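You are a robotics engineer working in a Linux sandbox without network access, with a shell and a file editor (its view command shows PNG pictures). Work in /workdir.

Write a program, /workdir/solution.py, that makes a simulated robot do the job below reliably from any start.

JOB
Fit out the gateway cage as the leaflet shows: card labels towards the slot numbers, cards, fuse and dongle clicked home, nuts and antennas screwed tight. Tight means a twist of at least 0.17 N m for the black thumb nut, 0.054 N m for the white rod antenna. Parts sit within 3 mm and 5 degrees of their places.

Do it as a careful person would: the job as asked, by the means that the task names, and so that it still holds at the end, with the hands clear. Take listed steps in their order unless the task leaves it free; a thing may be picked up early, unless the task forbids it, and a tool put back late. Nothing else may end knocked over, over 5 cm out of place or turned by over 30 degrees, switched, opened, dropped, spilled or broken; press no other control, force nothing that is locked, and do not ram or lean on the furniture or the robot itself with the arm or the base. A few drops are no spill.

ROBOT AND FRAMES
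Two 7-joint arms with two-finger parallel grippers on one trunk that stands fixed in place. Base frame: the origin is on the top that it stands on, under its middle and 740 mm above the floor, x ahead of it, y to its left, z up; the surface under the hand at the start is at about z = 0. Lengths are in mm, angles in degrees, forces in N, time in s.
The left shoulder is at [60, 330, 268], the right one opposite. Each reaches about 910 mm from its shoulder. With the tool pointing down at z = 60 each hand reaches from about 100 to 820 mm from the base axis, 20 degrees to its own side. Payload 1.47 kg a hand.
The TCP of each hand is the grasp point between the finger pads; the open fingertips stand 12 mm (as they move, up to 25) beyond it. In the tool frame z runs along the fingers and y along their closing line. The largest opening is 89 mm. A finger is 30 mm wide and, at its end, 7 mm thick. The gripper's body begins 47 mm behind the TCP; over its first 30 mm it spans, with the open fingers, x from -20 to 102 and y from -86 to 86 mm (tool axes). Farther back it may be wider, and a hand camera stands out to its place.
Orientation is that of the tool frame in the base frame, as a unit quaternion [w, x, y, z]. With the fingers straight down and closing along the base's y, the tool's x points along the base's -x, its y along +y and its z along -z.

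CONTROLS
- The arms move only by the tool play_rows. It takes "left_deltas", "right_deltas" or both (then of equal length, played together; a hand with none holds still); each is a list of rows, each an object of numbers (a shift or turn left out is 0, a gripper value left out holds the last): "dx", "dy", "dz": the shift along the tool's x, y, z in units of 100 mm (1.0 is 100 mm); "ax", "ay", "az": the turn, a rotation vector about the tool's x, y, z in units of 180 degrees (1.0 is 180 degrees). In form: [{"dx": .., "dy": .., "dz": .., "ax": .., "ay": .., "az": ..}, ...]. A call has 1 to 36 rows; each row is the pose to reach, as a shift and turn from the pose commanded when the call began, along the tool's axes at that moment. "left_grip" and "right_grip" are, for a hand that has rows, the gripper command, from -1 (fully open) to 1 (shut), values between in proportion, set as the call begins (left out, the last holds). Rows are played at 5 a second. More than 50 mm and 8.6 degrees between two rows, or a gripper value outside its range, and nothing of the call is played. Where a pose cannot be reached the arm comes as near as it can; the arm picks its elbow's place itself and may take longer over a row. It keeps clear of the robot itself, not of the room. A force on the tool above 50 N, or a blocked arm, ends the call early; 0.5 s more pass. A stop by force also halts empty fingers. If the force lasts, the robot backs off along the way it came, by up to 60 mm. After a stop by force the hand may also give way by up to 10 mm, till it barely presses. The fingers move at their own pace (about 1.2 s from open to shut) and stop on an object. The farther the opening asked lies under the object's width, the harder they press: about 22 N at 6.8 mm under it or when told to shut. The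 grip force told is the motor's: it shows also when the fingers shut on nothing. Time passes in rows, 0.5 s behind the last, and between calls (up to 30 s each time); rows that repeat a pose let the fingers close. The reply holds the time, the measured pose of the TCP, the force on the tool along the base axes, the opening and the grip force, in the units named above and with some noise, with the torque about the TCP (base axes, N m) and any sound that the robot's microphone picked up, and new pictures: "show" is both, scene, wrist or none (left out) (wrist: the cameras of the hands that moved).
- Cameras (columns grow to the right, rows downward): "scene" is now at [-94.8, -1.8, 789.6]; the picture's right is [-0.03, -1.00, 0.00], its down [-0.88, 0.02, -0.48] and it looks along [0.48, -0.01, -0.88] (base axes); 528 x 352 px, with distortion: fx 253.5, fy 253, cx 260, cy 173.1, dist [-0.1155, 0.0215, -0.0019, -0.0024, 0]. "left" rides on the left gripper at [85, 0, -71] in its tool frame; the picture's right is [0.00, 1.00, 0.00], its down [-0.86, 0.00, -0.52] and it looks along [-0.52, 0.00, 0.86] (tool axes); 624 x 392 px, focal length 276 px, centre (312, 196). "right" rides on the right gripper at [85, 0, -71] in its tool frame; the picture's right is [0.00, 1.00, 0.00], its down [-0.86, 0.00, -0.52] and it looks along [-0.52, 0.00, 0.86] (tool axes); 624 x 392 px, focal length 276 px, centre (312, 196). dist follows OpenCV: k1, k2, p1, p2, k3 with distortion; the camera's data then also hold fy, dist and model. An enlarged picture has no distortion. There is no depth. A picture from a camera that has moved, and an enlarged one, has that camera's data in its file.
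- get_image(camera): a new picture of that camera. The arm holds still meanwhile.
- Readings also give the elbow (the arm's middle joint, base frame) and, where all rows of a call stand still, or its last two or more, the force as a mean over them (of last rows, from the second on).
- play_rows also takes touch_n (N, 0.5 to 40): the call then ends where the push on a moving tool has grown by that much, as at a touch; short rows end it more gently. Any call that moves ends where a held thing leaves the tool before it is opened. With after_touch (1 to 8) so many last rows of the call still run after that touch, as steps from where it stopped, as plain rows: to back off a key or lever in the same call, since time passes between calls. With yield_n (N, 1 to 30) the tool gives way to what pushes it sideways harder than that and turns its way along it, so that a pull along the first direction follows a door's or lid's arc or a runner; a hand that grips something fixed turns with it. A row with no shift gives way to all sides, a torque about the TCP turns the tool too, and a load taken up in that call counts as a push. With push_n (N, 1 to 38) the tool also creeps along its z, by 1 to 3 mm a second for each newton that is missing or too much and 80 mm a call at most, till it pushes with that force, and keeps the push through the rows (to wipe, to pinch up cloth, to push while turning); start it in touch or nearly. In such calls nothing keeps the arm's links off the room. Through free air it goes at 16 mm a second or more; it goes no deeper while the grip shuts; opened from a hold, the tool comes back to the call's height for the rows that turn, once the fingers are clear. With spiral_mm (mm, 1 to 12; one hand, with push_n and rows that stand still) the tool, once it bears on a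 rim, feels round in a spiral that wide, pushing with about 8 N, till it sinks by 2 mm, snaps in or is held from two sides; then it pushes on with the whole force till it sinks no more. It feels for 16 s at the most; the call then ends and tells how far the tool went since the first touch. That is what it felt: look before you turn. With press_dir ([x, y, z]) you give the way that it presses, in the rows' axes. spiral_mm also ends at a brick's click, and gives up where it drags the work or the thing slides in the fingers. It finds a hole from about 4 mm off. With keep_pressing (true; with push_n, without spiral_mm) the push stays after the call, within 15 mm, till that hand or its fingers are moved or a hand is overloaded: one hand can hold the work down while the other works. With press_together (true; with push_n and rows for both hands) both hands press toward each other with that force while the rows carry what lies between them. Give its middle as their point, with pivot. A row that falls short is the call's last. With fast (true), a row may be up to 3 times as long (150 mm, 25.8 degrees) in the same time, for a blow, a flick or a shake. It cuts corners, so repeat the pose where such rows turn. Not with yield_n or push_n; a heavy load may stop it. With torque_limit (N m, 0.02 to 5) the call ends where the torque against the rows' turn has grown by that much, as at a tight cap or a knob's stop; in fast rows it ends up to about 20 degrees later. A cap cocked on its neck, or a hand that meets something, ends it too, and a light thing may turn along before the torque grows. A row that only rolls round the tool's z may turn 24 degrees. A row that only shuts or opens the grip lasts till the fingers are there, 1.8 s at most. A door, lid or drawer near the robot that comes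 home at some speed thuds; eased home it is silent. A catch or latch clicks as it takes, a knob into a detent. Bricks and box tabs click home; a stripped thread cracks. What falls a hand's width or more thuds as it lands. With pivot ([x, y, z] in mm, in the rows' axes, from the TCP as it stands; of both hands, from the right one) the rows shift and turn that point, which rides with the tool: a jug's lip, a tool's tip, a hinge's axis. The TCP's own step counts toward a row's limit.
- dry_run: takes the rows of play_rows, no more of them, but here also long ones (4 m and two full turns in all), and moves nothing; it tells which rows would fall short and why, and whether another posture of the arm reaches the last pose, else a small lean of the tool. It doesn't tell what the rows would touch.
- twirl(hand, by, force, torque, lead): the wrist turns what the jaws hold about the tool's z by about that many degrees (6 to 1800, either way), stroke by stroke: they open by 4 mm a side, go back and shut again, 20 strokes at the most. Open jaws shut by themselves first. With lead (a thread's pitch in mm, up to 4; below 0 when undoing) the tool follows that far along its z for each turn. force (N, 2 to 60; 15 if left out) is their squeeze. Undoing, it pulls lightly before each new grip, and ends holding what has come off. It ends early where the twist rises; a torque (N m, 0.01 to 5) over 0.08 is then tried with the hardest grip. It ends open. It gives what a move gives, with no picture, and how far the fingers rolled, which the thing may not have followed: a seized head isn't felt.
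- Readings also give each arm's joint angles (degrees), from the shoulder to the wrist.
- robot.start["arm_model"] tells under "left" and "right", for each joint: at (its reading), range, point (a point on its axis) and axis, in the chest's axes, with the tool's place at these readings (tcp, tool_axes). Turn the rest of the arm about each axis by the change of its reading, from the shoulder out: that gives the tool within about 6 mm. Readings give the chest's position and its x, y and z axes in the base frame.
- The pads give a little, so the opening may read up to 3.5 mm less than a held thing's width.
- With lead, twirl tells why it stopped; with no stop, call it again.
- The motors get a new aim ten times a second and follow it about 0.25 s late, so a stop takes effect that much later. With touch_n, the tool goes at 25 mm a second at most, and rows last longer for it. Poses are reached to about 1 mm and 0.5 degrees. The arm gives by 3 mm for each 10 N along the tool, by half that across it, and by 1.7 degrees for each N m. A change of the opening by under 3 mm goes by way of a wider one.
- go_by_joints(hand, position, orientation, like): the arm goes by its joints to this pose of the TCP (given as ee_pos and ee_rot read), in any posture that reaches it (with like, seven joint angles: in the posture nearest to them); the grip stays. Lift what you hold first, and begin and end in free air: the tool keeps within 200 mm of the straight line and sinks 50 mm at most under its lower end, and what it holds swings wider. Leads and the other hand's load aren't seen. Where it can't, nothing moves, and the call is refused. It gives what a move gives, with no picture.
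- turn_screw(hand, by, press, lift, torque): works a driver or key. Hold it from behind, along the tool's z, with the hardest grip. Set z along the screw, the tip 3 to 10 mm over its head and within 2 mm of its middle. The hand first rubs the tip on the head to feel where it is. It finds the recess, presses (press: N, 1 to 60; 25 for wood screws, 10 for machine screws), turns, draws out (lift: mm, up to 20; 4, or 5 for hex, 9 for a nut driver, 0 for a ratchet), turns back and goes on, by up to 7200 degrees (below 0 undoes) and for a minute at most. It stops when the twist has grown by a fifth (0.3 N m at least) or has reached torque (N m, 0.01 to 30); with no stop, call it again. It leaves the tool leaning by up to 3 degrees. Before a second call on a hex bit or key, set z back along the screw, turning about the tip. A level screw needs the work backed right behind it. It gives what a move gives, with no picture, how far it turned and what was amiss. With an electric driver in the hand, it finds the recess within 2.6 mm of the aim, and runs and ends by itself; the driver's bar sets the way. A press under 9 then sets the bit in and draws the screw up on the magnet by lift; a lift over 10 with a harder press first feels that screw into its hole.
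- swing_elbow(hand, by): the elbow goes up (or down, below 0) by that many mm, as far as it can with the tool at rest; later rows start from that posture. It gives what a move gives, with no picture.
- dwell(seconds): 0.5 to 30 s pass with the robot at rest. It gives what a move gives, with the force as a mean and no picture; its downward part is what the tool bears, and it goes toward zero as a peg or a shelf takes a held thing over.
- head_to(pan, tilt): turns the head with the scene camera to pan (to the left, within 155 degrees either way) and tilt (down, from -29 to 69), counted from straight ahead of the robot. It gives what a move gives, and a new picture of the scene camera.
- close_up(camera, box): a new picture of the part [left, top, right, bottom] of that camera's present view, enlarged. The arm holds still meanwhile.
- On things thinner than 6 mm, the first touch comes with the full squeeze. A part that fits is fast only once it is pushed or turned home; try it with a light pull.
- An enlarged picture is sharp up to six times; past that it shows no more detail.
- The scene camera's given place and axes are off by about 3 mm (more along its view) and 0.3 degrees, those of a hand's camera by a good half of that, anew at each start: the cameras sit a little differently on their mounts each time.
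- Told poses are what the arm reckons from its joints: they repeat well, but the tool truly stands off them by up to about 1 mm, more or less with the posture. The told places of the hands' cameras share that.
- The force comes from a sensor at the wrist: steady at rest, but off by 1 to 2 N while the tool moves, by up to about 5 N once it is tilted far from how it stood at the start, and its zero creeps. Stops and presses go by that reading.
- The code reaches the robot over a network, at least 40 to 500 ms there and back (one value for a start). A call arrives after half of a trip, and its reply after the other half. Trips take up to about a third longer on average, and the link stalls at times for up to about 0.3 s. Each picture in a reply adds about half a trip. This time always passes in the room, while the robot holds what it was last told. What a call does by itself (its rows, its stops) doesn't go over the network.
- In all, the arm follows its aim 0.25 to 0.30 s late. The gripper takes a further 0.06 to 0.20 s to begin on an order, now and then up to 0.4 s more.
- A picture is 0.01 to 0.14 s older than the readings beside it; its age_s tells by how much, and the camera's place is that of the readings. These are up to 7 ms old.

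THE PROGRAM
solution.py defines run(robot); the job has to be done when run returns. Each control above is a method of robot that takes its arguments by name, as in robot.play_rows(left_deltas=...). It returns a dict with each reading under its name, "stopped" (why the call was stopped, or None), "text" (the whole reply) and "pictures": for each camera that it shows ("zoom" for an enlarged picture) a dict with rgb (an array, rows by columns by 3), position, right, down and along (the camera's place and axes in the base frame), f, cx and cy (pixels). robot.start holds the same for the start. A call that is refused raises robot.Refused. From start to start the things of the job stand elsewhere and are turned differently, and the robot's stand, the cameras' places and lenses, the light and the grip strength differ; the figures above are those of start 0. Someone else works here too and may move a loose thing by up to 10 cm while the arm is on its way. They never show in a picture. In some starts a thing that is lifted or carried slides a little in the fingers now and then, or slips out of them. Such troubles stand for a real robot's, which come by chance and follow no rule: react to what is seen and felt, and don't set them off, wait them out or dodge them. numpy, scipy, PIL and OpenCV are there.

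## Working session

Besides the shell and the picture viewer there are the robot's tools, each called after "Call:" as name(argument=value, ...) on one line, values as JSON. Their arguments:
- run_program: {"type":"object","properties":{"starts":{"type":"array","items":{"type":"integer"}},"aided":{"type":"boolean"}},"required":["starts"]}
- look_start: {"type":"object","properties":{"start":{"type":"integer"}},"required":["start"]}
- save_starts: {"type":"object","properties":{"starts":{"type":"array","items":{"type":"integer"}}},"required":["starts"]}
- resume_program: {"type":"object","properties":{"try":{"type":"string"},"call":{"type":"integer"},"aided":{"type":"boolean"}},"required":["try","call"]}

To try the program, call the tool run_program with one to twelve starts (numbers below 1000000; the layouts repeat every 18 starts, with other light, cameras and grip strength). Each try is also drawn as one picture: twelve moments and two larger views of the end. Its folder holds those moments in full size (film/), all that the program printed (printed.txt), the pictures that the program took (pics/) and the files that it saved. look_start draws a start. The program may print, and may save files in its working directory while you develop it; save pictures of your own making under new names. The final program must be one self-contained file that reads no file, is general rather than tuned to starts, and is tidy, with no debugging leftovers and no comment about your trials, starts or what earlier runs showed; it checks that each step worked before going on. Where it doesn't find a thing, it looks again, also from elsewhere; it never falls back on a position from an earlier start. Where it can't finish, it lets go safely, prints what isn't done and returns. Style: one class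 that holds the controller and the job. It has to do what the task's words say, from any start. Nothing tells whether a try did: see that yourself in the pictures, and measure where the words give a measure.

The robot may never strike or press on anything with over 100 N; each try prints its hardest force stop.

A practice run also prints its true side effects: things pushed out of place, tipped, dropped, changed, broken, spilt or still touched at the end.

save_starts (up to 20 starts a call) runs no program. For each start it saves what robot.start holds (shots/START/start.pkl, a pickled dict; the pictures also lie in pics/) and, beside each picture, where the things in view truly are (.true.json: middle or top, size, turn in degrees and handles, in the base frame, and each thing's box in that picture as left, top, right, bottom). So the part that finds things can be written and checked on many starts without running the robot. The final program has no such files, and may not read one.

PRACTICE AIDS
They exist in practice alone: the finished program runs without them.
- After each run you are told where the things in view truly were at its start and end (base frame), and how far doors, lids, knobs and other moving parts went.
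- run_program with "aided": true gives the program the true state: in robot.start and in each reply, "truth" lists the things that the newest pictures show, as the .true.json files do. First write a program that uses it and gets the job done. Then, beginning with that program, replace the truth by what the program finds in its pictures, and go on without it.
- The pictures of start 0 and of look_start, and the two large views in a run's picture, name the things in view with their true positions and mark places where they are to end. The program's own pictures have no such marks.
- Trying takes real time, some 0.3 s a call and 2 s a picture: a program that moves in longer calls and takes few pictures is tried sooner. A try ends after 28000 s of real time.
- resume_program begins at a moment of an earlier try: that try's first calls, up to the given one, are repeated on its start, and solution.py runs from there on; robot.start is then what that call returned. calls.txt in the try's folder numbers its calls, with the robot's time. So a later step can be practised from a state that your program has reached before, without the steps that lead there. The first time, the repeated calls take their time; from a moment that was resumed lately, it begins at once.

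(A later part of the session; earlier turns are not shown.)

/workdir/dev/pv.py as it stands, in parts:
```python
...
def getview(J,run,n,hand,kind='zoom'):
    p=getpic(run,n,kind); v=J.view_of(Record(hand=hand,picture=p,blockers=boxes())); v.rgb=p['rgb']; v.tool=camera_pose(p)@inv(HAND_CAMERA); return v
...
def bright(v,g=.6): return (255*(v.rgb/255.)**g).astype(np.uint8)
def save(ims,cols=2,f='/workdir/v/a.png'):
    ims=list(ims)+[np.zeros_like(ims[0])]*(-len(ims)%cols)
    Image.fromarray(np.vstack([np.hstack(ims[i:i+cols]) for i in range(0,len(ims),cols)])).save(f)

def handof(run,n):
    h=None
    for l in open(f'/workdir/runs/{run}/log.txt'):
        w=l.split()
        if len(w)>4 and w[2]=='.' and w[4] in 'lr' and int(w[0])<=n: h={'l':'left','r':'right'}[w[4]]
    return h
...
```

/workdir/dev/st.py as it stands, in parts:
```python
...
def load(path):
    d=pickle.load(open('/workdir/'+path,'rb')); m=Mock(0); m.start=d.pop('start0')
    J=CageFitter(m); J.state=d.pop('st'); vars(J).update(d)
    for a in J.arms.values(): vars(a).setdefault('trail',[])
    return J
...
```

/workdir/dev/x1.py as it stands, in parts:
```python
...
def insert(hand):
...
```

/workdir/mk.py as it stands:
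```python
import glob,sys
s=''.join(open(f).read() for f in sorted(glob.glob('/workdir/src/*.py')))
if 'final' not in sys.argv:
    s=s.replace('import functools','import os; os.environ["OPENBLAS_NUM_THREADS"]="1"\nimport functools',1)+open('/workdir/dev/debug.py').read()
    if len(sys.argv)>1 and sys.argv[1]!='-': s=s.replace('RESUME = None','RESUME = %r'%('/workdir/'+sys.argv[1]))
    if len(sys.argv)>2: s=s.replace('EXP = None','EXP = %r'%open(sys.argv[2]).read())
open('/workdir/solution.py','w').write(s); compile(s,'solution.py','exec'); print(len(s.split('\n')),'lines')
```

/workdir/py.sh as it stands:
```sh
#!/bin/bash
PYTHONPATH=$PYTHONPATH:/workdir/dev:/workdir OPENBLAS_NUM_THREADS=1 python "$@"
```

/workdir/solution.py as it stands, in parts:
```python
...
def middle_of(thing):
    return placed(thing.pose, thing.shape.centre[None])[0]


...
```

```bash
cd /workdir && ls && wc -l src/*.py && cat src/08_search.py
```

```text
data
dev
lg.sh
mk.py
mk2.py
mont.py
pics
py.sh
res.sh
runs
shots
solution.py
src
src_034
src_038
src_044
start0
t1.py
v
   201 src/00_head.py
    91 src/05_shapes.py
    62 src/06_things.py
   228 src/07_views.py
   231 src/08_search.py
   118 src/09_grasps.py
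    49 src/10_class.py
   255 src/20_motion.py
   213 src/30_looking.py
   383 src/40_handling.py
   229 src/50_fitting.py
  2060 total


# ---------------------------------------------------------------- finding things

CELL = 4.0
HEADINGS = 8
PLAINEST_FIRST = ("red card", "yellow card", "orange card", "green card", "fan", "blue card", "black card",
                  "lock bar", "filter", "dongle", "fuse", "antenna", "nut")
LEANING = [(15, 0), (30, 0), (45, 0)] + list(itertools.product((60, 71, 81, 91, 101, 112), range(-30, 31, 10)))


def rests(kind):
    """The tilts and rolls in which a thing rests on a flat surface, and those in which it may be propped."""
    if kind in LEVEL:
        return [(0, 0)], []
    if kind == "lock bar":
        return [(0, 0)], [(4, 0), (8, 0), (14, 0), (20, 0), (28, 0), (0, 90)]
    if kind == "nut":
        return [(0, 0), (48, 0), (90, 0), (180, 0)], [(20, 0), (130, 0)]
    if kind in ("fuse", "antenna", "dongle"):
        return [(0, 0), (90, 0)], [(12, 0), (75, 0), (105, 0), (0, 90)]
    return [(0, 0), (81 if "card" in kind else 90, 0)], LEANING


def look_volume(views, low, high, solid):
    """For each cell over the table, the share of the views that show there each colour, and edges of each heading."""
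    origin = np.array([low[X], low[Y], -CELL])
    nx, ny = ((np.array(high) - low) / CELL).astype(int)
    counts = np.zeros((32, ny, nx, 16 + HEADINGS), np.uint8)
    for view in views:
        lens = np.array([[view.f, 0, view.centre[0]], [0, view.f, view.centre[1]], [0, 0, 1]])
        lowest, edges = np.where(view.colours, lowest_seen(view, solid) - 6, np.inf), view.edges[:len(view.edges) // 2]
        edge_lowest = lowest[edges[:, 1].astype(int), edges[:, 0].astype(int)]
        rays = rotated(view.pose, np.column_stack([(edges[:, :2] - view.centre) / view.f, np.ones(len(edges))]))
        across = unit(np.cross(rays, edges[:, 3:1:-1] * [1, -1] @ view.pose[:3, :2].T)[:, :2])
        heading = np.floor(np.arctan2(across[:, Y], across[:, X]) * HEADINGS / np.pi).astype(int)
        channels = 16 + np.array([[heading], [heading + 1]]) % HEADINGS
        for level, layer in enumerate(counts):
            height = origin[Z] + CELL * level
            bits, shown = view.colours * (lowest < height), edge_lowest < height
            plane = (lens @ (inv(view.pose) @ shift(*origin) @ shift(z=CELL * level))[:3])[:, [X, Y, 3]] * [CELL, CELL, 1]
            warped = cv2.warpPerspective(bits, plane, (nx, ny), flags=cv2.INTER_NEAREST | cv2.WARP_INVERSE_MAP)
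            layer[..., :16] += np.unpackbits(warped.view(np.uint8), bitorder="little").reshape(ny, nx, 16)
            places = (view.eye - origin + rays[shown] * (height - view.eye[Z]) / rays[shown, Z:])[:, :2]
            cells = np.round([(places + side * across[shown]) / CELL for side in SIDES])
            cells = np.clip(cells, 0, [nx - 1, ny - 1]).astype(int)
            layer[cells[..., Y], cells[..., X], channels[..., shown]] += 1
    for layer in counts:
        layer[:] = np.minimum(layer / np.maximum(layer[..., UNHIDDEN, None], np.float32(2)), 1) * 255
        layer[[0, -1]] = layer[:, [0, -1]] = 0
    return Record(share=np.ascontiguousarray(np.moveaxis(counts, -1, 0)), origin=origin)


def stencil(thing, lean):
    """What a leaning model shows from above: colours within, none of them around it, and level edges."""
    shape = thing.shape
    eye, faces, pick = np.array([0, 0, 500.0]), shape.faces, np.random.default_rng(0).permutation
    points = placed(lean, faces.point)
    up = (rotated(lean, faces.normal)[:, Z] > 0.3) & ~hidden(eye, points, moved(lean, shape.opaque))
    index, rim, outward = outline(shape, lean, eye, boxes())
    rim, outward, along = placed(lean, rim), rotated(lean, outward), rotated(lean, shape.edges.along[index])
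    clear = ~hidden(eye, 2 * (rim + 7 * outward) - eye, moved(lean, shape.solid))
    inner, outer, lines = (pick(np.flatnonzero(mask))[:most] for mask, most in
                           ((up, 90), (clear, 40), (abs(along[:, Z]) < 0.6, 80)))
    weights = np.bincount(faces.colour[inner])[faces.colour[inner]] ** -0.6
    colour = COLOURS.index("red") if thing.kind == "cage" else np.bincount(faces.colour[up]).argmax()
    like = points[up & (faces.colour == colour)]
    anchor = like[np.argmin(norm(like - like.mean(0)))]
    return Record(point=np.vstack([points[inner], (rim + 7 * outward)[outer], rim[lines]]) - anchor,
                  colour=np.concatenate([faces.colour[inner], shape.edges.colour[index[outer]]]),
                  heading=np.degrees(np.arctan2(along[lines, X], -along[lines, Y])), anchor=anchor, key=colour,
                  weight=np.concatenate([0.6 * weights / weights.sum(), np.full(len(outer), -0.5 / len(outer)),
                                         np.full(len(lines), 1 / len(lines))]) / 255)


def hunches(thing, leans, volume, heights, support, count):
    """The poses, well apart and not under other things, in which a leaning thing suits the volume best."""
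    shape, flat = thing.shape, volume.share.ravel()
    strides, cells, found = np.array(volume.share.strides), {}, []
    for tilt, roll in leans:
        lean = turn(X, roll) @ turn(Y, tilt)
        marks = stencil(thing, lean)
        if marks.key not in cells:
            places = np.argwhere(volume.share[marks.key] > 60)[:, ::-1]
            cells[marks.key] = places[volume.origin[Z] + CELL * places[:, Z] > heights[places[:, Y], places[:, X]]]
        places = cells[marks.key]
        lowest = volume.origin[Z] + CELL * places[:, Z] - marks.anchor[Z] + foot(shape, lean)
        places = places[(lowest > -4) & (lowest < support[places[:, Y], places[:, X]])]
        starts, order = places @ strides[:0:-1], np.random.default_rng(0).permutation(len(marks.point))
        for yaw in np.linspace(0, 360, int(0.8 * norm(marks.point[:, :2]).max()) * bool(len(places)), endpoint=False):
            channels = np.append(marks.colour, 16 + np.round((marks.heading + yaw) * HEADINGS / 180) % HEADINGS)
            offsets = np.column_stack([np.round(rotated(turn(Z, yaw), marks.point) / CELL), channels]).astype(int) @ strides[::-1]
            best, scores = np.arange(len(starts)), 0
            for batch, keep in zip(np.split(order, [10, 40]), (1500, 150, 150)):
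                scores = scores + marks.weight[batch] @ flat.take(offsets[batch, None] + starts[best], mode="clip")
                kept = np.argpartition(-scores, min(keep, len(scores) - 1))[:keep]
                best, scores = best[kept], scores[kept]
            for _ in range(5):
                k = scores.argmax()
                found.append((scores[k], places[best[k]], yaw, marks.anchor, lean))
                scores[abs(places[best] - places[best[k]]).max(1) < 4] = 0
    found.sort(key=lambda hunch: -hunch[0])
    corners, chosen = shape.centre + 0.7 * shape.radius * np.vstack([np.eye(3), -np.eye(3)]), []
    for score, place, yaw, anchor, lean in found[:400]:
        pose = shift(*volume.origin + CELL * place) @ turn(Z, yaw) @ shift(*-anchor) @ lean
        here = placed(pose, corners[2::3] if thing.kind in ROUND else corners)
        fresh = all(max(norm(here[:, None] - there).min(1).max(), norm(here[-1] - there[-1])) > 6 for _, there in chosen)
        nearby = sum(norm(here.mean(0) - there.mean(0)) < 0.6 * shape.radius for _, there in chosen)
        if score > 0.3 and fresh and nearby < count / 3 and len(chosen) < count:
            chosen.append((pose, here))
    return [pose for pose, _ in chosen]


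def skyline(volume, solid):
    """How high the boxes stand over each column of a volume."""
    heights = np.full(volume.share.shape[2:], -9.0)
    signs = np.array(list(itertools.product(SIDES, repeat=3)))
    outlines = [box[:, 3] + (signs * box[:, 4]) @ box[:, :3].T for box in solid]
    for points in sorted(outlines, key=lambda points: points[:, Z].max()):
        hull = cv2.convexHull(np.round((points - volume.origin)[:, :2] / CELL).astype(np.int32))
        cv2.fillConvexPoly(heights, hull, points[:, Z].max())
    return heights


def foot(shape, pose):
    return placed(pose, shape.edges.point)[:, Z].min()


def loose_slack(kind):
    return (8, 8, 1, 0.3, 0.3, 8) if kind in LEVEL else (8, 8, 8, 10, 10, 10)


def candidates(thing, volume, views, others):
    """Fitted poses that a thing may have, the likeliest first; one that was lifted may lie on other things."""
    kind, shape, results, heights = thing.kind, thing.shape, [], skyline(volume, others)
    support = (3 if kind in LEVEL else 16) + thing.lifted * cv2.dilate(heights.clip(0), np.ones((21, 21)))
    stable, propped = rests(kind)
    poses = [hunch @ spin for leans, count in [([lean], 6) for lean in stable] + [(propped, 9)]
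             for hunch in hunches(thing, leans, volume, heights, support, count)
             for spin in turn(Z, np.arange(0, 360, 90 if kind in LEVEL else 360))]
    for pose in poses + [thing.pose] * (thing.pose is not None):
        middle = placed(pose, shape.centre[None])[0]
        near = sorted((view for view in views if project(view, middle)[2]),
                      key=lambda view: norm(view.eye - middle) + 150 * hidden(view.eye, middle, others))[:7]
        proof = evidence(shape, near, middle, shape.radius + 10)
        result = fit(shape, pose, proof, others, loose_slack(kind), (3, 1.5, 0.7), 300)
        tilt = np.degrees(np.arccos(np.clip(result.pose[Z, Z], -1, 1)))
        likely = 0.3 if foot(shape, result.pose) < -4 else 1 if min(abs(tilt - rest) for rest, _ in stable) < 5 else 0.8
        likely *= (result.total + 10) / (result.total + 40)
        results.append(Record(pose=result.pose, merit=likely * merit(shape, result, near, others)))
    return sorted(results, key=lambda result: -result.merit)


def merit(shape, result, views, others):
    """How well a fit is borne out by edges and colours, without being sunk into other things."""
    specks = moved(shift(*placed(result.pose, shape.faces.point[::3]).T), boxes((0,) * 6))
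    buried = np.mean(gap(specks, others, 1) < 0)
    return (result.score * result.total / (result.total + 10) * np.clip(1.4 - 2.5 * buried, 0, 1)
            * np.sqrt(colour_match(shape, result.pose, views, others)))


def telltales(thing, pose, proof, others):
    """How well the views bear out what is on one side only: a card's fittings and contacts, a tray's outer rack."""
    result = fit(thing.shape, pose, proof, others, (0.1,) * 6, (1.5 if thing.kind == "tray" else 0.5,), 6000)
    if not result.total:
        return 0.0
    (_, y, z), support = result.seen.point.T, result.match - 0.25
    sight = unit(placed(inv(pose), result.seen.camera[:, :3, 3]) - result.seen.point)
    raised = (y > 22) & (z > (10 if thing.kind == "tray" else np.where(sight[:, Z] > 0.3, 2.5, 4.5)))
    contacts = (abs(z + 62) < 0.5) & (abs(y) < 36) & (sight[:, X] > 0.3)
    return support[raised].sum() + 0.5 * support[contacts].sum()


def colour_match(shape, pose, views, others):
    """The share of a model's faces that have their colour in the views; small pieces count more, the main one must show."""
    faces, hits, tries = shape.faces, np.zeros(len(COLOURS)), np.zeros(len(COLOURS))
    points, normals = placed(pose, faces.point), rotated(pose, faces.normal)
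    middle = placed(pose, shape.centre[None])[0]
    lit = normals[:, Z] > np.where(np.isin(faces.colour, (WHITE, METAL)), 0.5, -0.1)
    for view in views:
        uv, _, inside = project(view, points)
        index = np.flatnonzero(inside & lit & (dot(normals, unit(view.eye - points)) > 0.35))
        solid = joined([moved(pose, shape.opaque), in_the_way(view.eye, middle, shape.radius, others)])
        index = index[~hidden(view.eye, points[index], solid)]
        bits = view.colours[tuple(np.round(uv[index, ::-1]).astype(int).T)]
        np.add.at(hits, faces.colour[index], bits >> faces.colour[index] & 1)
        np.add.at(tries, faces.colour[index], bits >> UNHIDDEN)
    share, main = (hits / np.sqrt(tries + 1)).sum() / max(np.sqrt(tries).sum(), 1), faces.colour[0]
    return share if main in (WHITE, METAL, GREY) else min(share, 4 * (hits[main] + 2) / (tries[main] + 2))


def straightened(picture):
    """A picture of the head's camera without its lens's distortion."""
    lens, plain = (np.array([[picture["f"], 0, picture["cx"]], [0, fy, picture["cy"]], [0, 0, 1]])
                   for fy in (picture.get("fy", picture["f"]), picture["f"]))
    return {**picture, "rgb": cv2.undistort(picture["rgb"], lens, np.array(picture.get("dist", [0.0] * 5)), None, plain)}


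def colours_at(picture, points):
    """A picture's colours where it shows the points, not a number for those outside it."""
    local = placed(inv(camera_pose(picture)), points.reshape(-1, 3))
    uv = [picture["cx"], picture["cy"]] + picture["f"] * local[:, :2] / np.maximum(local[:, Z:], 1)
    colours = pixels_at(cv2.blur(picture["rgb"], (3, 3)), uv) + 3.0
    colours[((uv < 0) | (uv > picture["rgb"].shape[1::-1])).any(1)] = np.nan
    return colours.reshape(points.shape)


def table_corners(pictures):
    """The near right and the far left corner of the blue mat."""
    grid = np.stack(np.meshgrid(np.arange(-200, 1000, 4.0), np.arange(-1100, 1100, 4.0), [0.0]), -1)[:, :, 0]
    colours = np.array([colours_at(picture, grid) for picture in pictures])
    blueness = colours[..., 2] / colours[..., 0]
    usual = np.nanpercentile(blueness[:, norm(grid - [300, 0, 0]) < 350], 80)
    mat = cv2.morphologyEx((blueness > 0.87 * usual).any(0).astype(np.uint8), cv2.MORPH_OPEN, np.ones((7, 7)))
    _, patches, sizes, _ = cv2.connectedComponentsWithStats(cv2.dilate(mat, np.ones((25, 25))))
    points = grid[(patches == 1 + sizes[1:, cv2.CC_STAT_AREA].argmax()) & (mat > 0)]
    return np.percentile(points[:, :2], [0.1, 99.9], axis=0)


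def leaflet_pose(pictures, low, high):
    """Where the leaflet leans at the back of the table, by the bright rim of its lower half."""
    rim = np.array([(0, y, -1, 0) for y in np.linspace(-200, 200, 21)]
                   + [(x, 210 * side, 0, side) for x in np.linspace(10, 150, 10) for side in SIDES])
    pairs = np.pad([rim[:, :2] + away * rim[:, 2:] for away in (-6, 8)], ((0, 0), (0, 0), (0, 1)))
    x, y, yaw = np.meshgrid(high[X] - np.arange(150, 280, 5), np.arange(low[Y] + 200, high[Y] - 200, 6), np.arange(-8, 9, 2))
    poses = (shift(x, y, 4) @ turn(Z, yaw) @ turn(Y, -LEAFLET_SLOPE)).reshape(-1, 1, 4, 4)
    contrast = 0
    for picture in pictures:
        red = colours_at(picture, placed(poses, pairs))[..., 0]
        contrast = contrast + np.nansum(np.clip(red[:, 0] - red[:, 1], -20, 60), 1)
    return poses[contrast.argmax(), 0]
```

```bash
cd /workdir && python mk.py final && cat src/30_looking.py && cat dev/pv.py dev/st.py
```

```text
2061 lines

    # ------------------------------------------------------------ looking

    def size_up_room(self):
        """Finds the table's edges, which have walls, a pinboard and a shelf beside them, and the leaflet."""
        pictures = [straightened(self.call("head_to", pan=pan, tilt=58)["pictures"]["scene"]) for pan in (40, 0, -40)]
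        self.table = low, high = table_corners(pictures)
        self.room = joined([boxes((-900, 1200, -1500, 1500, -50, 0), (-900, 1200, high[Y] - 5, 1500, 0, 1500),
                                  (high[X], 1200, -1500, 1500, 0, 1500), (high[X] - 15, 1200, -1500, 1500, 400, 1500),
                                  (low[X] + 200, 1200, -1500, low[Y] - 35, 0, 1500)),
                            grown(moved(leaflet_pose(pictures, low, high), LEAFLET.solid), 8),
                            grown(joined([MAST, self.columns]), 3)])

    def snap(self, hand, points=None, margin=10.0):
        """A picture from a hand's camera, enlarged round the points if there are any."""
        if points is None:
            picture = self.call("get_image", camera=hand)["pictures"][hand]
        else:
            self.call("dwell", seconds=0.5)
            whole = self.robot.start["pictures"][hand]
            size = np.array(whole["rgb"].shape[1::-1])
            local = placed(inv(self.tool(hand) @ HAND_CAMERA), points)
            scale = whole["f"] / np.maximum(local[:, Z:], 30)
            uv = [whole["cx"], whole["cy"]] + scale * local[:, :2]
            low, high = np.clip((uv - margin * scale).min(0), 0, size), np.clip((uv + margin * scale).max(0), 0, size)
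            half = size / 2 * np.clip(((high - low) / size).max(), 0.2, 0.98)
            middle = np.clip((low + high) / 2, half, size - half)
            box = np.round([middle - half, middle + half]).astype(int).ravel().tolist()
            picture = self.call("close_up", camera=hand, box=box)["pictures"]["zoom"]
        blockers = joined([moved(self.tool(hand), grown(finger_boxes(self.opening(hand)), 0.7)),
                           *self.arm_boxes(OTHER[hand])])
        return Record(hand=hand, picture=picture, blockers=blockers)

    def view_of(self, shot):
        arm = self.arms[shot.hand]
        if arm.gains is None:
            arm.gains = white_balance([shot.picture, self.robot.start["pictures"][shot.hand]])
        return make_view(shot.picture, camera_pose(shot.picture) @ arm.camera_error, arm.gains, shot.blockers)

    def view_thing(self, hand, thing, margin=10.0, any_colour=False):
        """An enlarged view of a thing; close to the hand its edges may count whatever shade and sheen make of them."""
        view = self.view_of(self.snap(hand, placed(thing.pose, thing.shape.edges.point), margin))
        view.edge_colours |= any_colour * (2 ** len(COLOURS) - 1)
        return view

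    def aim_camera(self, target, eyes, penalty, worst=150.0):
        """Brings a camera to the best of the eye points, facing the target; gives its hand, or None."""
        cameras = shift(*eyes.T)
        cameras[:, :3, :3] = Rotation.from_rotvec(np.pi * unit(unit(target - eyes) + [1e-6, 0, 1])).as_matrix()
        rolls = np.array([turn(Z, roll) @ turn(X, -pitch) for roll in range(0, 360, 30) for pitch in (3, 14)])
        chains = (cameras[:, None] @ rolls @ inv(HAND_CAMERA)).reshape(-1, 1, 4, 4)
        for hand in HANDS[::1 if target[Y] > 0 else -1]:
            options = self.options(hand, chains, np.repeat(penalty, len(rolls)))
            options = list(itertools.islice(itertools.takewhile(lambda option: option.cost < worst, options), 17))
            if options:
                self.park(OTHER[hand])
                if self.take_up(options):
                    return hand
        return None

    def survey(self, low, high):
        """Pictures from above of a part of the table."""
        xs, ys = (np.linspace(low[k], high[k], int((high[k] - low[k]) / 175) + 2) for k in (X, Y))
        offsets = np.array([(x, y, 340) for x in (-170, -85, 0, 85) for y in (-100, 0, 100)], float)
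        shots = []
        for row, y in enumerate(ys):
            for x in xs[::1 if row % 2 else -1]:
                target = np.array([x, y, 0])
                hand = self.aim_camera(target, target + offsets, 0.25 * norm(offsets[:, :2]), 75)
                if hand:
                    shots.append(self.snap(hand))
        return shots

    def close_views(self, thing, count):
        """Enlarged views of a thing from directions that differ and show much of it."""
        middle, views = middle_of(thing), []
        tilt, heading, distance = (values.ravel() for values in np.meshgrid(
            (10, 24, 36), range(0, 360, 30), np.array([245, 295]) + max(thing.shape.radius - 80, 0)))
        directions = (turn(Z, heading) @ turn(Y, tilt))[:, :3, Z]
        eyes = middle + distance[:, None] * directions
        points = placed(thing.pose, self.random.permutation(thing.shape.edges.point)[:80])
        others = self.surroundings(thing, part="opaque")
        penalty = np.array([70 * hidden(eye, points, others).mean() for eye in eyes]) + 15 * (tilt < 20) + 0.1 * distance - 24
        penalty += self.random.uniform(0, 12, len(eyes))
        for _ in range(count):
            hand = self.aim_camera(middle, eyes, penalty)
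            if hand:
                views.append(self.view_thing(hand, thing, 14))
                penalty += 120 * np.maximum(directions @ unit(views[-1].eye - middle) - 0.7, 0)
        return views

    def right_way_round(self, thing, pose, proof, others):
        """The pose of a card or a tray, or its half turn, by all that was seen of it so far."""
        if thing.kind.endswith(("card", "tray")):
            thing.facing += np.subtract(*[telltales(thing, turned, proof, others) for turned in pose @ turn(Z, [0, 180])])
            pose, thing.facing = pose @ turn(Z, 180 * (thing.facing < 0)), min(abs(thing.facing), 20)
        return pose

    def judge(self, thing, views, slack, scales):
        """Fits a thing to views from where it is thought to be; a small one that fits badly may have tumbled."""
        shape, others = thing.shape, self.surroundings(thing, part="opaque")
        proof = evidence(shape, views, middle_of(thing), shape.radius + 12)
        best = fit(shape, thing.pose, proof, others, slack, scales, 1500)
        if thing.kind in SMALL and scales[0] > 2 and best.score < 0.7:
            tumbles = twist(np.pad(Rotation.random(60, self.random).as_rotvec(), ((0, 0), (3, 0))))
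            best = max([best] + [fit(shape, pose, proof, others, (8, 8, 8, 20, 20, 20), scales, 400)
                                 for pose in best.pose @ shift(*shape.centre) @ tumbles @ shift(*-shape.centre)],
                       key=lambda result: merit(shape, result, views, others) + 0.05 * (result is best))
        best.merit = merit(shape, best, views, others)
        best.pose = self.right_way_round(thing, best.pose, proof, others)
        return best

    def inspect(self, thing):
        """Looks closely where a thing is thought to be; corrects its pose and gives the views, if it is there."""
        views = self.close_views(thing, 2)
        result = self.judge(thing, views, loose_slack(thing.kind), (5, 2.5, 1.2, 0.6, 0.3))
        if result.merit < (FAIR_IF_SMALL if thing.kind in SMALL else FAIR) or foot(thing.shape, result.pose) < -5:
            return None
        thing.pose = result.pose
        return views

    def pick_out(self, thing, volume, views):
        """Settles on the likeliest place of a thing in a survey, after a closer look where that is in doubt."""
        others, refuted = self.surroundings(thing), []
        twins = [placed(self.seat_of(twin) if twin.fitted else twin.pose, twin.shape.centre[None])[0] for twin in self.things
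                 if twin.kind == thing.kind and twin is not thing and (twin.fitted or twin.pose is not None)]

        def apart_from(places):
            return all(norm(middle_of(thing) - place) > 8 for place in places)

        for candidate in candidates(thing, volume, views, others):
            thing.pose, thing.facing = candidate.pose, 0.0
            if candidate.merit > 0.15 and len(refuted) < 4 and apart_from(refuted + twins):
                refuted.append(middle_of(thing))
                if thing.kind in LEVEL:
                    thing.pose = levelled(self.judge(thing, views, loose_slack(thing.kind), (2, 1)).pose)
                if thing.kind in LEVEL or candidate.merit > SURE or self.inspect(thing) and apart_from(twins):
                    return True
        thing.pose = None
        return False

    def volume_of(self, views, low, high):
        return look_volume(views, *np.clip([low, high], *self.table + [[15], [-15]]), self.surroundings(part="opaque"))

    def find_cage(self, views):
        known = self.cage.pose
        if not self.pick_out(self.cage, self.volume_of(views, *self.table), views):
            self.cage.pose = known
            raise RuntimeError("the cage isn't to be seen")
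        self.cage_moved = False

    def find_all(self, shots):
        """Finds anew, in a survey of the whole table, all things that show."""
        views = [self.view_of(shot) for shot in shots]
        loose = self.trays + sorted((thing for thing in self.steps if not thing.fitted),
                                    key=lambda thing: PLAINEST_FIRST.index(thing.kind))
        known = [thing.pose for thing in loose]
        for thing in loose:
            thing.pose = None
        self.find_cage(views)
        for _, group in itertools.groupby(zip(loose, known), lambda pair: pair[0].kind in SMALL):
            volume = self.volume_of(views, *self.table)
            for thing, pose in group:
                thing.pose = pose
                self.pick_out(thing, volume, views)

    def calibrate(self, hand):
        """Finds how a camera sits on its hand, from views of the cage as the wrist rolls."""
        over = shift(*self.cage.pose[:2, 3], 215) @ turn(Z, np.arange(0, 360, 30)) @ turn(X, 180)
        chains = np.vstack([shift(x, 0, z) @ over for x in (0, -40, 40) for z in (0, 40)])[:, None]
        sweep = boxes((-115, 115, -115, 115, -130, -60), (-60, 60, -60, 60, -60, 25))
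        self.park(OTHER[hand])
        for option in itertools.islice(self.options(hand, chains, np.repeat([0, 5, 5, 10, 5, 10], 12), sweep), 1):
            views = [self.view_thing(hand, self.cage) for roll in (-150, -90, -30, 30, 90, 150)
                     if self.travel(hand, np.append(option.joints[0][:6], roll))]
            self.arms[hand].camera_error, self.cage.pose = mount_error(
                CAGE, levelled(self.cage.pose), evidence(CAGE, views), boxes(), (5, 5, 0.5, 0.1, 0.1, 3))

    def take_stock(self):
        """Surveys the table, calibrates the cameras and finds all things that show."""
        self.size_up_room()
        for hand in HANDS:
            self.grip(hand, 0)
        shots = self.survey(*self.table + [[130, 170], [-130, -170]])
        for hand, arm in self.arms.items():
            arm.gains = white_balance([shot.picture for shot in shots if shot.hand == hand] + [self.robot.start["pictures"][hand]])
        self.find_cage([self.view_of(shot) for shot in shots])
        for hand in HANDS:
            self.calibrate(hand)
        self.find_all(shots)

    def search_table(self):
        self.find_all(self.survey(*self.table + [[110], [-110]] + self.random.uniform(-30, 30, (2, 2))))

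    def search_around(self, thing):
        """Searches the part of the table where a thing last was; tells whether it is there."""
        centre, thing.pose = middle_of(thing)[:2], None
        shots = self.survey(*np.clip([centre - 110, centre + 110], *self.table + [[110], [-110]]))
        views = [self.view_of(shot) for shot in shots]
        return self.pick_out(thing, self.volume_of(views, centre - 240, centre + 240), views)

    def locate(self, thing):
        """Close views of a thing: where it was, else around there, else anywhere on the table."""
        for last in (False, True):
            for twin in self.steps:
                if thing.pose is None and twin.kind == thing.kind:
                    thing.pose, twin.pose = twin.pose, None
            views = thing.pose is not None and (self.inspect(thing) or self.search_around(thing) and self.inspect(thing))
            if views:
                return views
            if not last:
                self.search_table()
        raise RuntimeError(f"the {thing.name} isn't to be seen")
import sys,json; sys.path.insert(0,'/workdir/dev')
from st import *
from PIL import Image
from solution import _overlay as overlay
def getpic(run,n,kind='zoom'):
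    R=f'/workdir/runs/{run}/'; n-=sum('REFUSED' in l and int(l.split()[0])<n for l in open(R+'log.txt'))
    calls=[int(l.split()[0]) for l in open(R+'calls.txt') if l.split()[-1] in('close_up','get_image','head_to')]
    files=sorted((f[:-4] for f in os.listdir(R+'pics') if f.endswith('png') and not f.startswith('000')),key=lambda f:int(f.split('_')[0]))
    b=R+'pics/'+files[calls.index(n)-len(calls)]; p=json.load(open(b+'.json')); p['rgb']=np.array(Image.open(b+'.png').convert('RGB')); return p
def getview(J,run,n,hand,kind='zoom'):
    p=getpic(run,n,kind); v=J.view_of(Record(hand=hand,picture=p,blockers=boxes())); v.rgb=p['rgb']; v.tool=camera_pose(p)@inv(HAND_CAMERA); return v
def wire(im,v,solid,c=(0,255,0)):
    for b in solid:
        P={s:b[:,3]+b[:,:3]@(np.array(s)*b[:,4]) for s in itertools.product(SIDES,repeat=3)}
        for s in P:
            for t in P:
                if s<t and sum(a!=b for a,b in zip(s,t))==1:
                    u=project(v,np.array([P[s],P[t]]))[0]; cv2.line(im,tuple((u[0]*16).astype(int)),tuple((u[1]*16).astype(int)),c,1,cv2.LINE_AA,4)
    return im
def bright(v,g=.6): return (255*(v.rgb/255.)**g).astype(np.uint8)
def save(ims,cols=2,f='/workdir/v/a.png'):
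    ims=list(ims)+[np.zeros_like(ims[0])]*(-len(ims)%cols)
    Image.fromarray(np.vstack([np.hstack(ims[i:i+cols]) for i in range(0,len(ims),cols)])).save(f)

def handof(run,n):
    h=None
    for l in open(f'/workdir/runs/{run}/log.txt'):
        w=l.split()
        if len(w)>4 and w[2]=='.' and w[4] in 'lr' and int(w[0])<=n: h={'l':'left','r':'right'}[w[4]]
    return h
def views_before(J,run,n,count):
    R=f'/workdir/runs/{run}/'; k=sum('REFUSED' in l and int(l.split()[0])<n for l in open(R+'log.txt'))
    ns=[int(l.split()[0])+k for l in open(R+'calls.txt') if l.split()[-1]=='close_up' and int(l.split()[0])+k<=n][-count:]
    return [getview(J,run,m,handof(run,m)) for m in ns]
def tune(make,p,sets,step=.2,rounds=4):
    def total(p):
        S=make(**p); t=0
        for d in sets:
            r=fit(S,d['pose'],evidence(S,d['views']),boxes(),(3,3,3,3,3,3),(.6,.3,.15),3000); e,px=misfit(r.seen,r.pose,evidence(S,d['views']).tree,1); t+=np.exp(-.5*(e/.15)**2).mean(); d['last']=r.pose
        return t/len(sets)
    best=total(p)
    for r in range(rounds):
        for k in p:
            for sg in (1,-1):
                while True:
                    q={**p,k:round(p[k]+sg*step,2)}; t=total(q)
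                    if t<=best: break
                    p,best=q,t
        print(round(best,3),p,flush=True); step*=.7
    total(p); return p
import sys,pickle,time
sys.path.insert(0,'/workdir'); sys.path.insert(0,'/workdir/dev')
from mock2 import *
def load(path):
    d=pickle.load(open('/workdir/'+path,'rb')); m=Mock(0); m.start=d.pop('start0')
    J=CageFitter(m); J.state=d.pop('st'); vars(J).update(d)
    for a in J.arms.values(): vars(a).setdefault('trail',[])
    return J
def show(J):
    for t in J.things: print(t.name, None if t.pose is None else (middle_of(t).round(), round(t.pose[2,2],2), round(np.degrees(np.arctan2(t.pose[1,1],t.pose[0,1]))-90)), 'F' if t.fitted else '')
def newroom(J):
    low,high=J.table; n=4 if len(J.room)==15 else 5
    J.room=joined([boxes((-900, 1200, -1500, 1500, -50, 0), (-900, 1200, high[Y] - 5, 1500, 0, 1500),
                                  (high[X], 1200, -1500, 1500, 0, 1500), (high[X] - 15, 1200, -1500, 1500, 400, 1500),
                                  (low[X] + 200, 1200, -1500, low[Y] - 35, 0, 1500)),J.room[n:n+2],grown(joined([MAST] + [moved(shift(*arm.shoulder), COLUMN) for arm in J.arms.values()]), 3)])
```

```bash
cd /workdir && ls runs/048_start12 | head -50; sed -n 470,520p runs/048_start12/calls.txt | cut -c1-150; ls dev | tr '\n' ' '
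```

```text
calls.txt
dbg
ev
film
film.png
log.txt
pics
printed.txt
solution.py
state0177.pkl
state0219.pkl
state0259.pkl
state0312.pkl
state0411.pkl
state0453.pkl
state0479.pkl
state0631.pkl
state0731.pkl
state0972.pkl
state1109.pkl
state1201.pkl
state1340.pkl
state1408.pkl
state1464.pkl
state1549.pkl
state1630.pkl
state1786.pkl
state1820.pkl
state1857.pkl
state1892.pkl
470 926.6 s play_rows
471 928.8 s play_rows
472 931.5 s play_rows
473 933.7 s play_rows
474 935.2 s dwell
475 935.6 s close_up
476 939.5 s go_by_joints
477 941.8 s play_rows
478 943.5 s play_rows
479 945.7 s play_rows
480 947.9 s go_by_joints
481 949.3 s dwell
482 949.7 s close_up
483 952.2 s go_by_joints
484 953.7 s dwell
485 954.1 s close_up
486 956.5 s go_by_joints
487 957.0 s get_image
488 958.9 s go_by_joints
489 959.3 s get_image
490 961.5 s go_by_joints
491 962.0 s get_image
492 963.8 s go_by_joints
493 964.2 s get_image
494 966.7 s go_by_joints
495 967.2 s get_image
496 969.0 s go_by_joints
497 969.5 s get_image
498 973.3 s go_by_joints
499 975.5 s go_by_joints
500 975.9 s get_image
501 977.8 s go_by_joints
502 978.1 s get_image
503 980.0 s go_by_joints
504 980.4 s get_image
505 990.1 s go_by_joints
506 991.6 s dwell
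507 992.1 s close_up
508 999.0 s go_by_joints
509 1000.5 s dwell
510 1001.0 s close_up
511 1004.0 s go_by_joints
512 1007.2 s go_by_joints
513 1008.6 s dwell
514 1009.1 s close_up
515 1016.4 s go_by_joints
516 1017.8 s dwell
517 1018.3 s close_up
518 1022.8 s go_by_joints
519 1023.2 s get_image
520 1025.9 s go_by_joints
around.py base.py carve.py carve2.py debug.py e1.py e2.py ed.py evl.py fuzz.py hard.txt kin.py lib0.py lib1.py mkdata.py mkgt.py mock.py mock2.py pv.py st.py t10.py t11.py t12.py t13.py t14.py t15.py t16.py t17.py t18.py t19.py t2.py t3.py t30.py t31.py t32.py t33.py t34.py t35.py t36.py t37.py t38.py t39.py t4.py t40.py t41.py t42.py t43.py t5.py t6.py t7.py t8.py t9.py vu.py why.py x1.py x10.py x11.py x12.py x13.py x2.py x3.py x4.py x5.py x6.py x8.py x9.py 
```

```bash
cd /workdir && python mk.py && for r in 12 7 3 2; do ls runs/048_start$r | grep state | tr '\n' ' '; echo; done; cat > dev/t44.py <<'E'
import sys; sys.path.insert(0,'/workdir/dev')
from pv import *
import solution as S, glob
cases=[('048_start12',479,'black card'),('048_start7',724,'yellow card'),('048_start3',159,'fan'),('048_start2',270,'green card')]
def setup(run,n,kind):
    sts=sorted(glob.glob(f'/workdir/runs/{run}/state*.pkl')); s=min(sts,key=lambda s:abs(int(s[-8:-4])-n))
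    J=load(s[len('/workdir/'):]); n=int(s[-8:-4])
    R=f'/workdir/runs/{run}/'; k=sum('REFUSED' in l and int(l.split()[0])<n+40 for l in open(R+'log.txt'))
    L=[(int(l.split()[0])+k,l.split()[-1]) for l in open(R+'calls.txt')]
    ns=[m for m,w in L if w=='get_image' and n<m][:9]; ns=[m for m in ns if m<ns[0]+25]
    views=[getview(J,run,m,handof(run,m)) for m in ns]
    cs=[m for m,w in L if w=='close_up' and n<m][:2]
    close=[getview(J,run,m,handof(run,m)) for m in cs]
    t=[t for t in J.things if t.kind==kind][0]
    return J,t,views,close
if __name__=='__main__':
  ims=[]
  for c in cases:
    J,t,views,close=setup(*c); print(c,len(views),t.lifted,None if t.pose is None else middle_of(t).round())
    ims+=[bright(v) for v in close]
  save(ims)
E
./py.sh dev/t44.py
```

```text
2161 lines
state0177.pkl state0219.pkl state0259.pkl state0312.pkl state0411.pkl state0453.pkl state0479.pkl state0631.pkl state0731.pkl state0972.pkl state1109.pkl state1201.pkl state1340.pkl state1408.pkl state1464.pkl state1549.pkl state1630.pkl state1786.pkl state1820.pkl state1857.pkl state1892.pkl 
state0151.pkl state0192.pkl state0233.pkl state0299.pkl state0318.pkl state0344.pkl state0372.pkl state0520.pkl state0602.pkl state0663.pkl state0681.pkl state0724.pkl state0859.pkl state1051.pkl state1148.pkl state1237.pkl state1333.pkl state1368.pkl state1425.pkl state1607.pkl state1803.pkl state1905.pkl state1919.pkl state1976.pkl 
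state0135.pkl state0159.pkl state0369.pkl state0581.pkl state0916.pkl state1106.pkl state1309.pkl state1541.pkl state1575.pkl state1612.pkl state1645.pkl state1774.pkl state1800.pkl state1827.pkl state1852.pkl 
state0152.pkl state0196.pkl state0243.pkl state0270.pkl state0505.pkl state0575.pkl state0639.pkl state0738.pkl state0839.pkl state1034.pkl state1134.pkl state1209.pkl state1311.pkl state1388.pkl state1481.pkl state1585.pkl state1784.pkl state1869.pkl state1946.pkl state1999.pkl 
('048_start12', 479, 'black card') 9 True [ 348. -109.  119.]
('048_start7', 724, 'yellow card') 9 True [339.   6. 119.]
('048_start3', 159, 'fan') 9 True [ 317. -127.  119.]
('048_start2', 270, 'green card') 9 True [ 296. -129.  120.]
```

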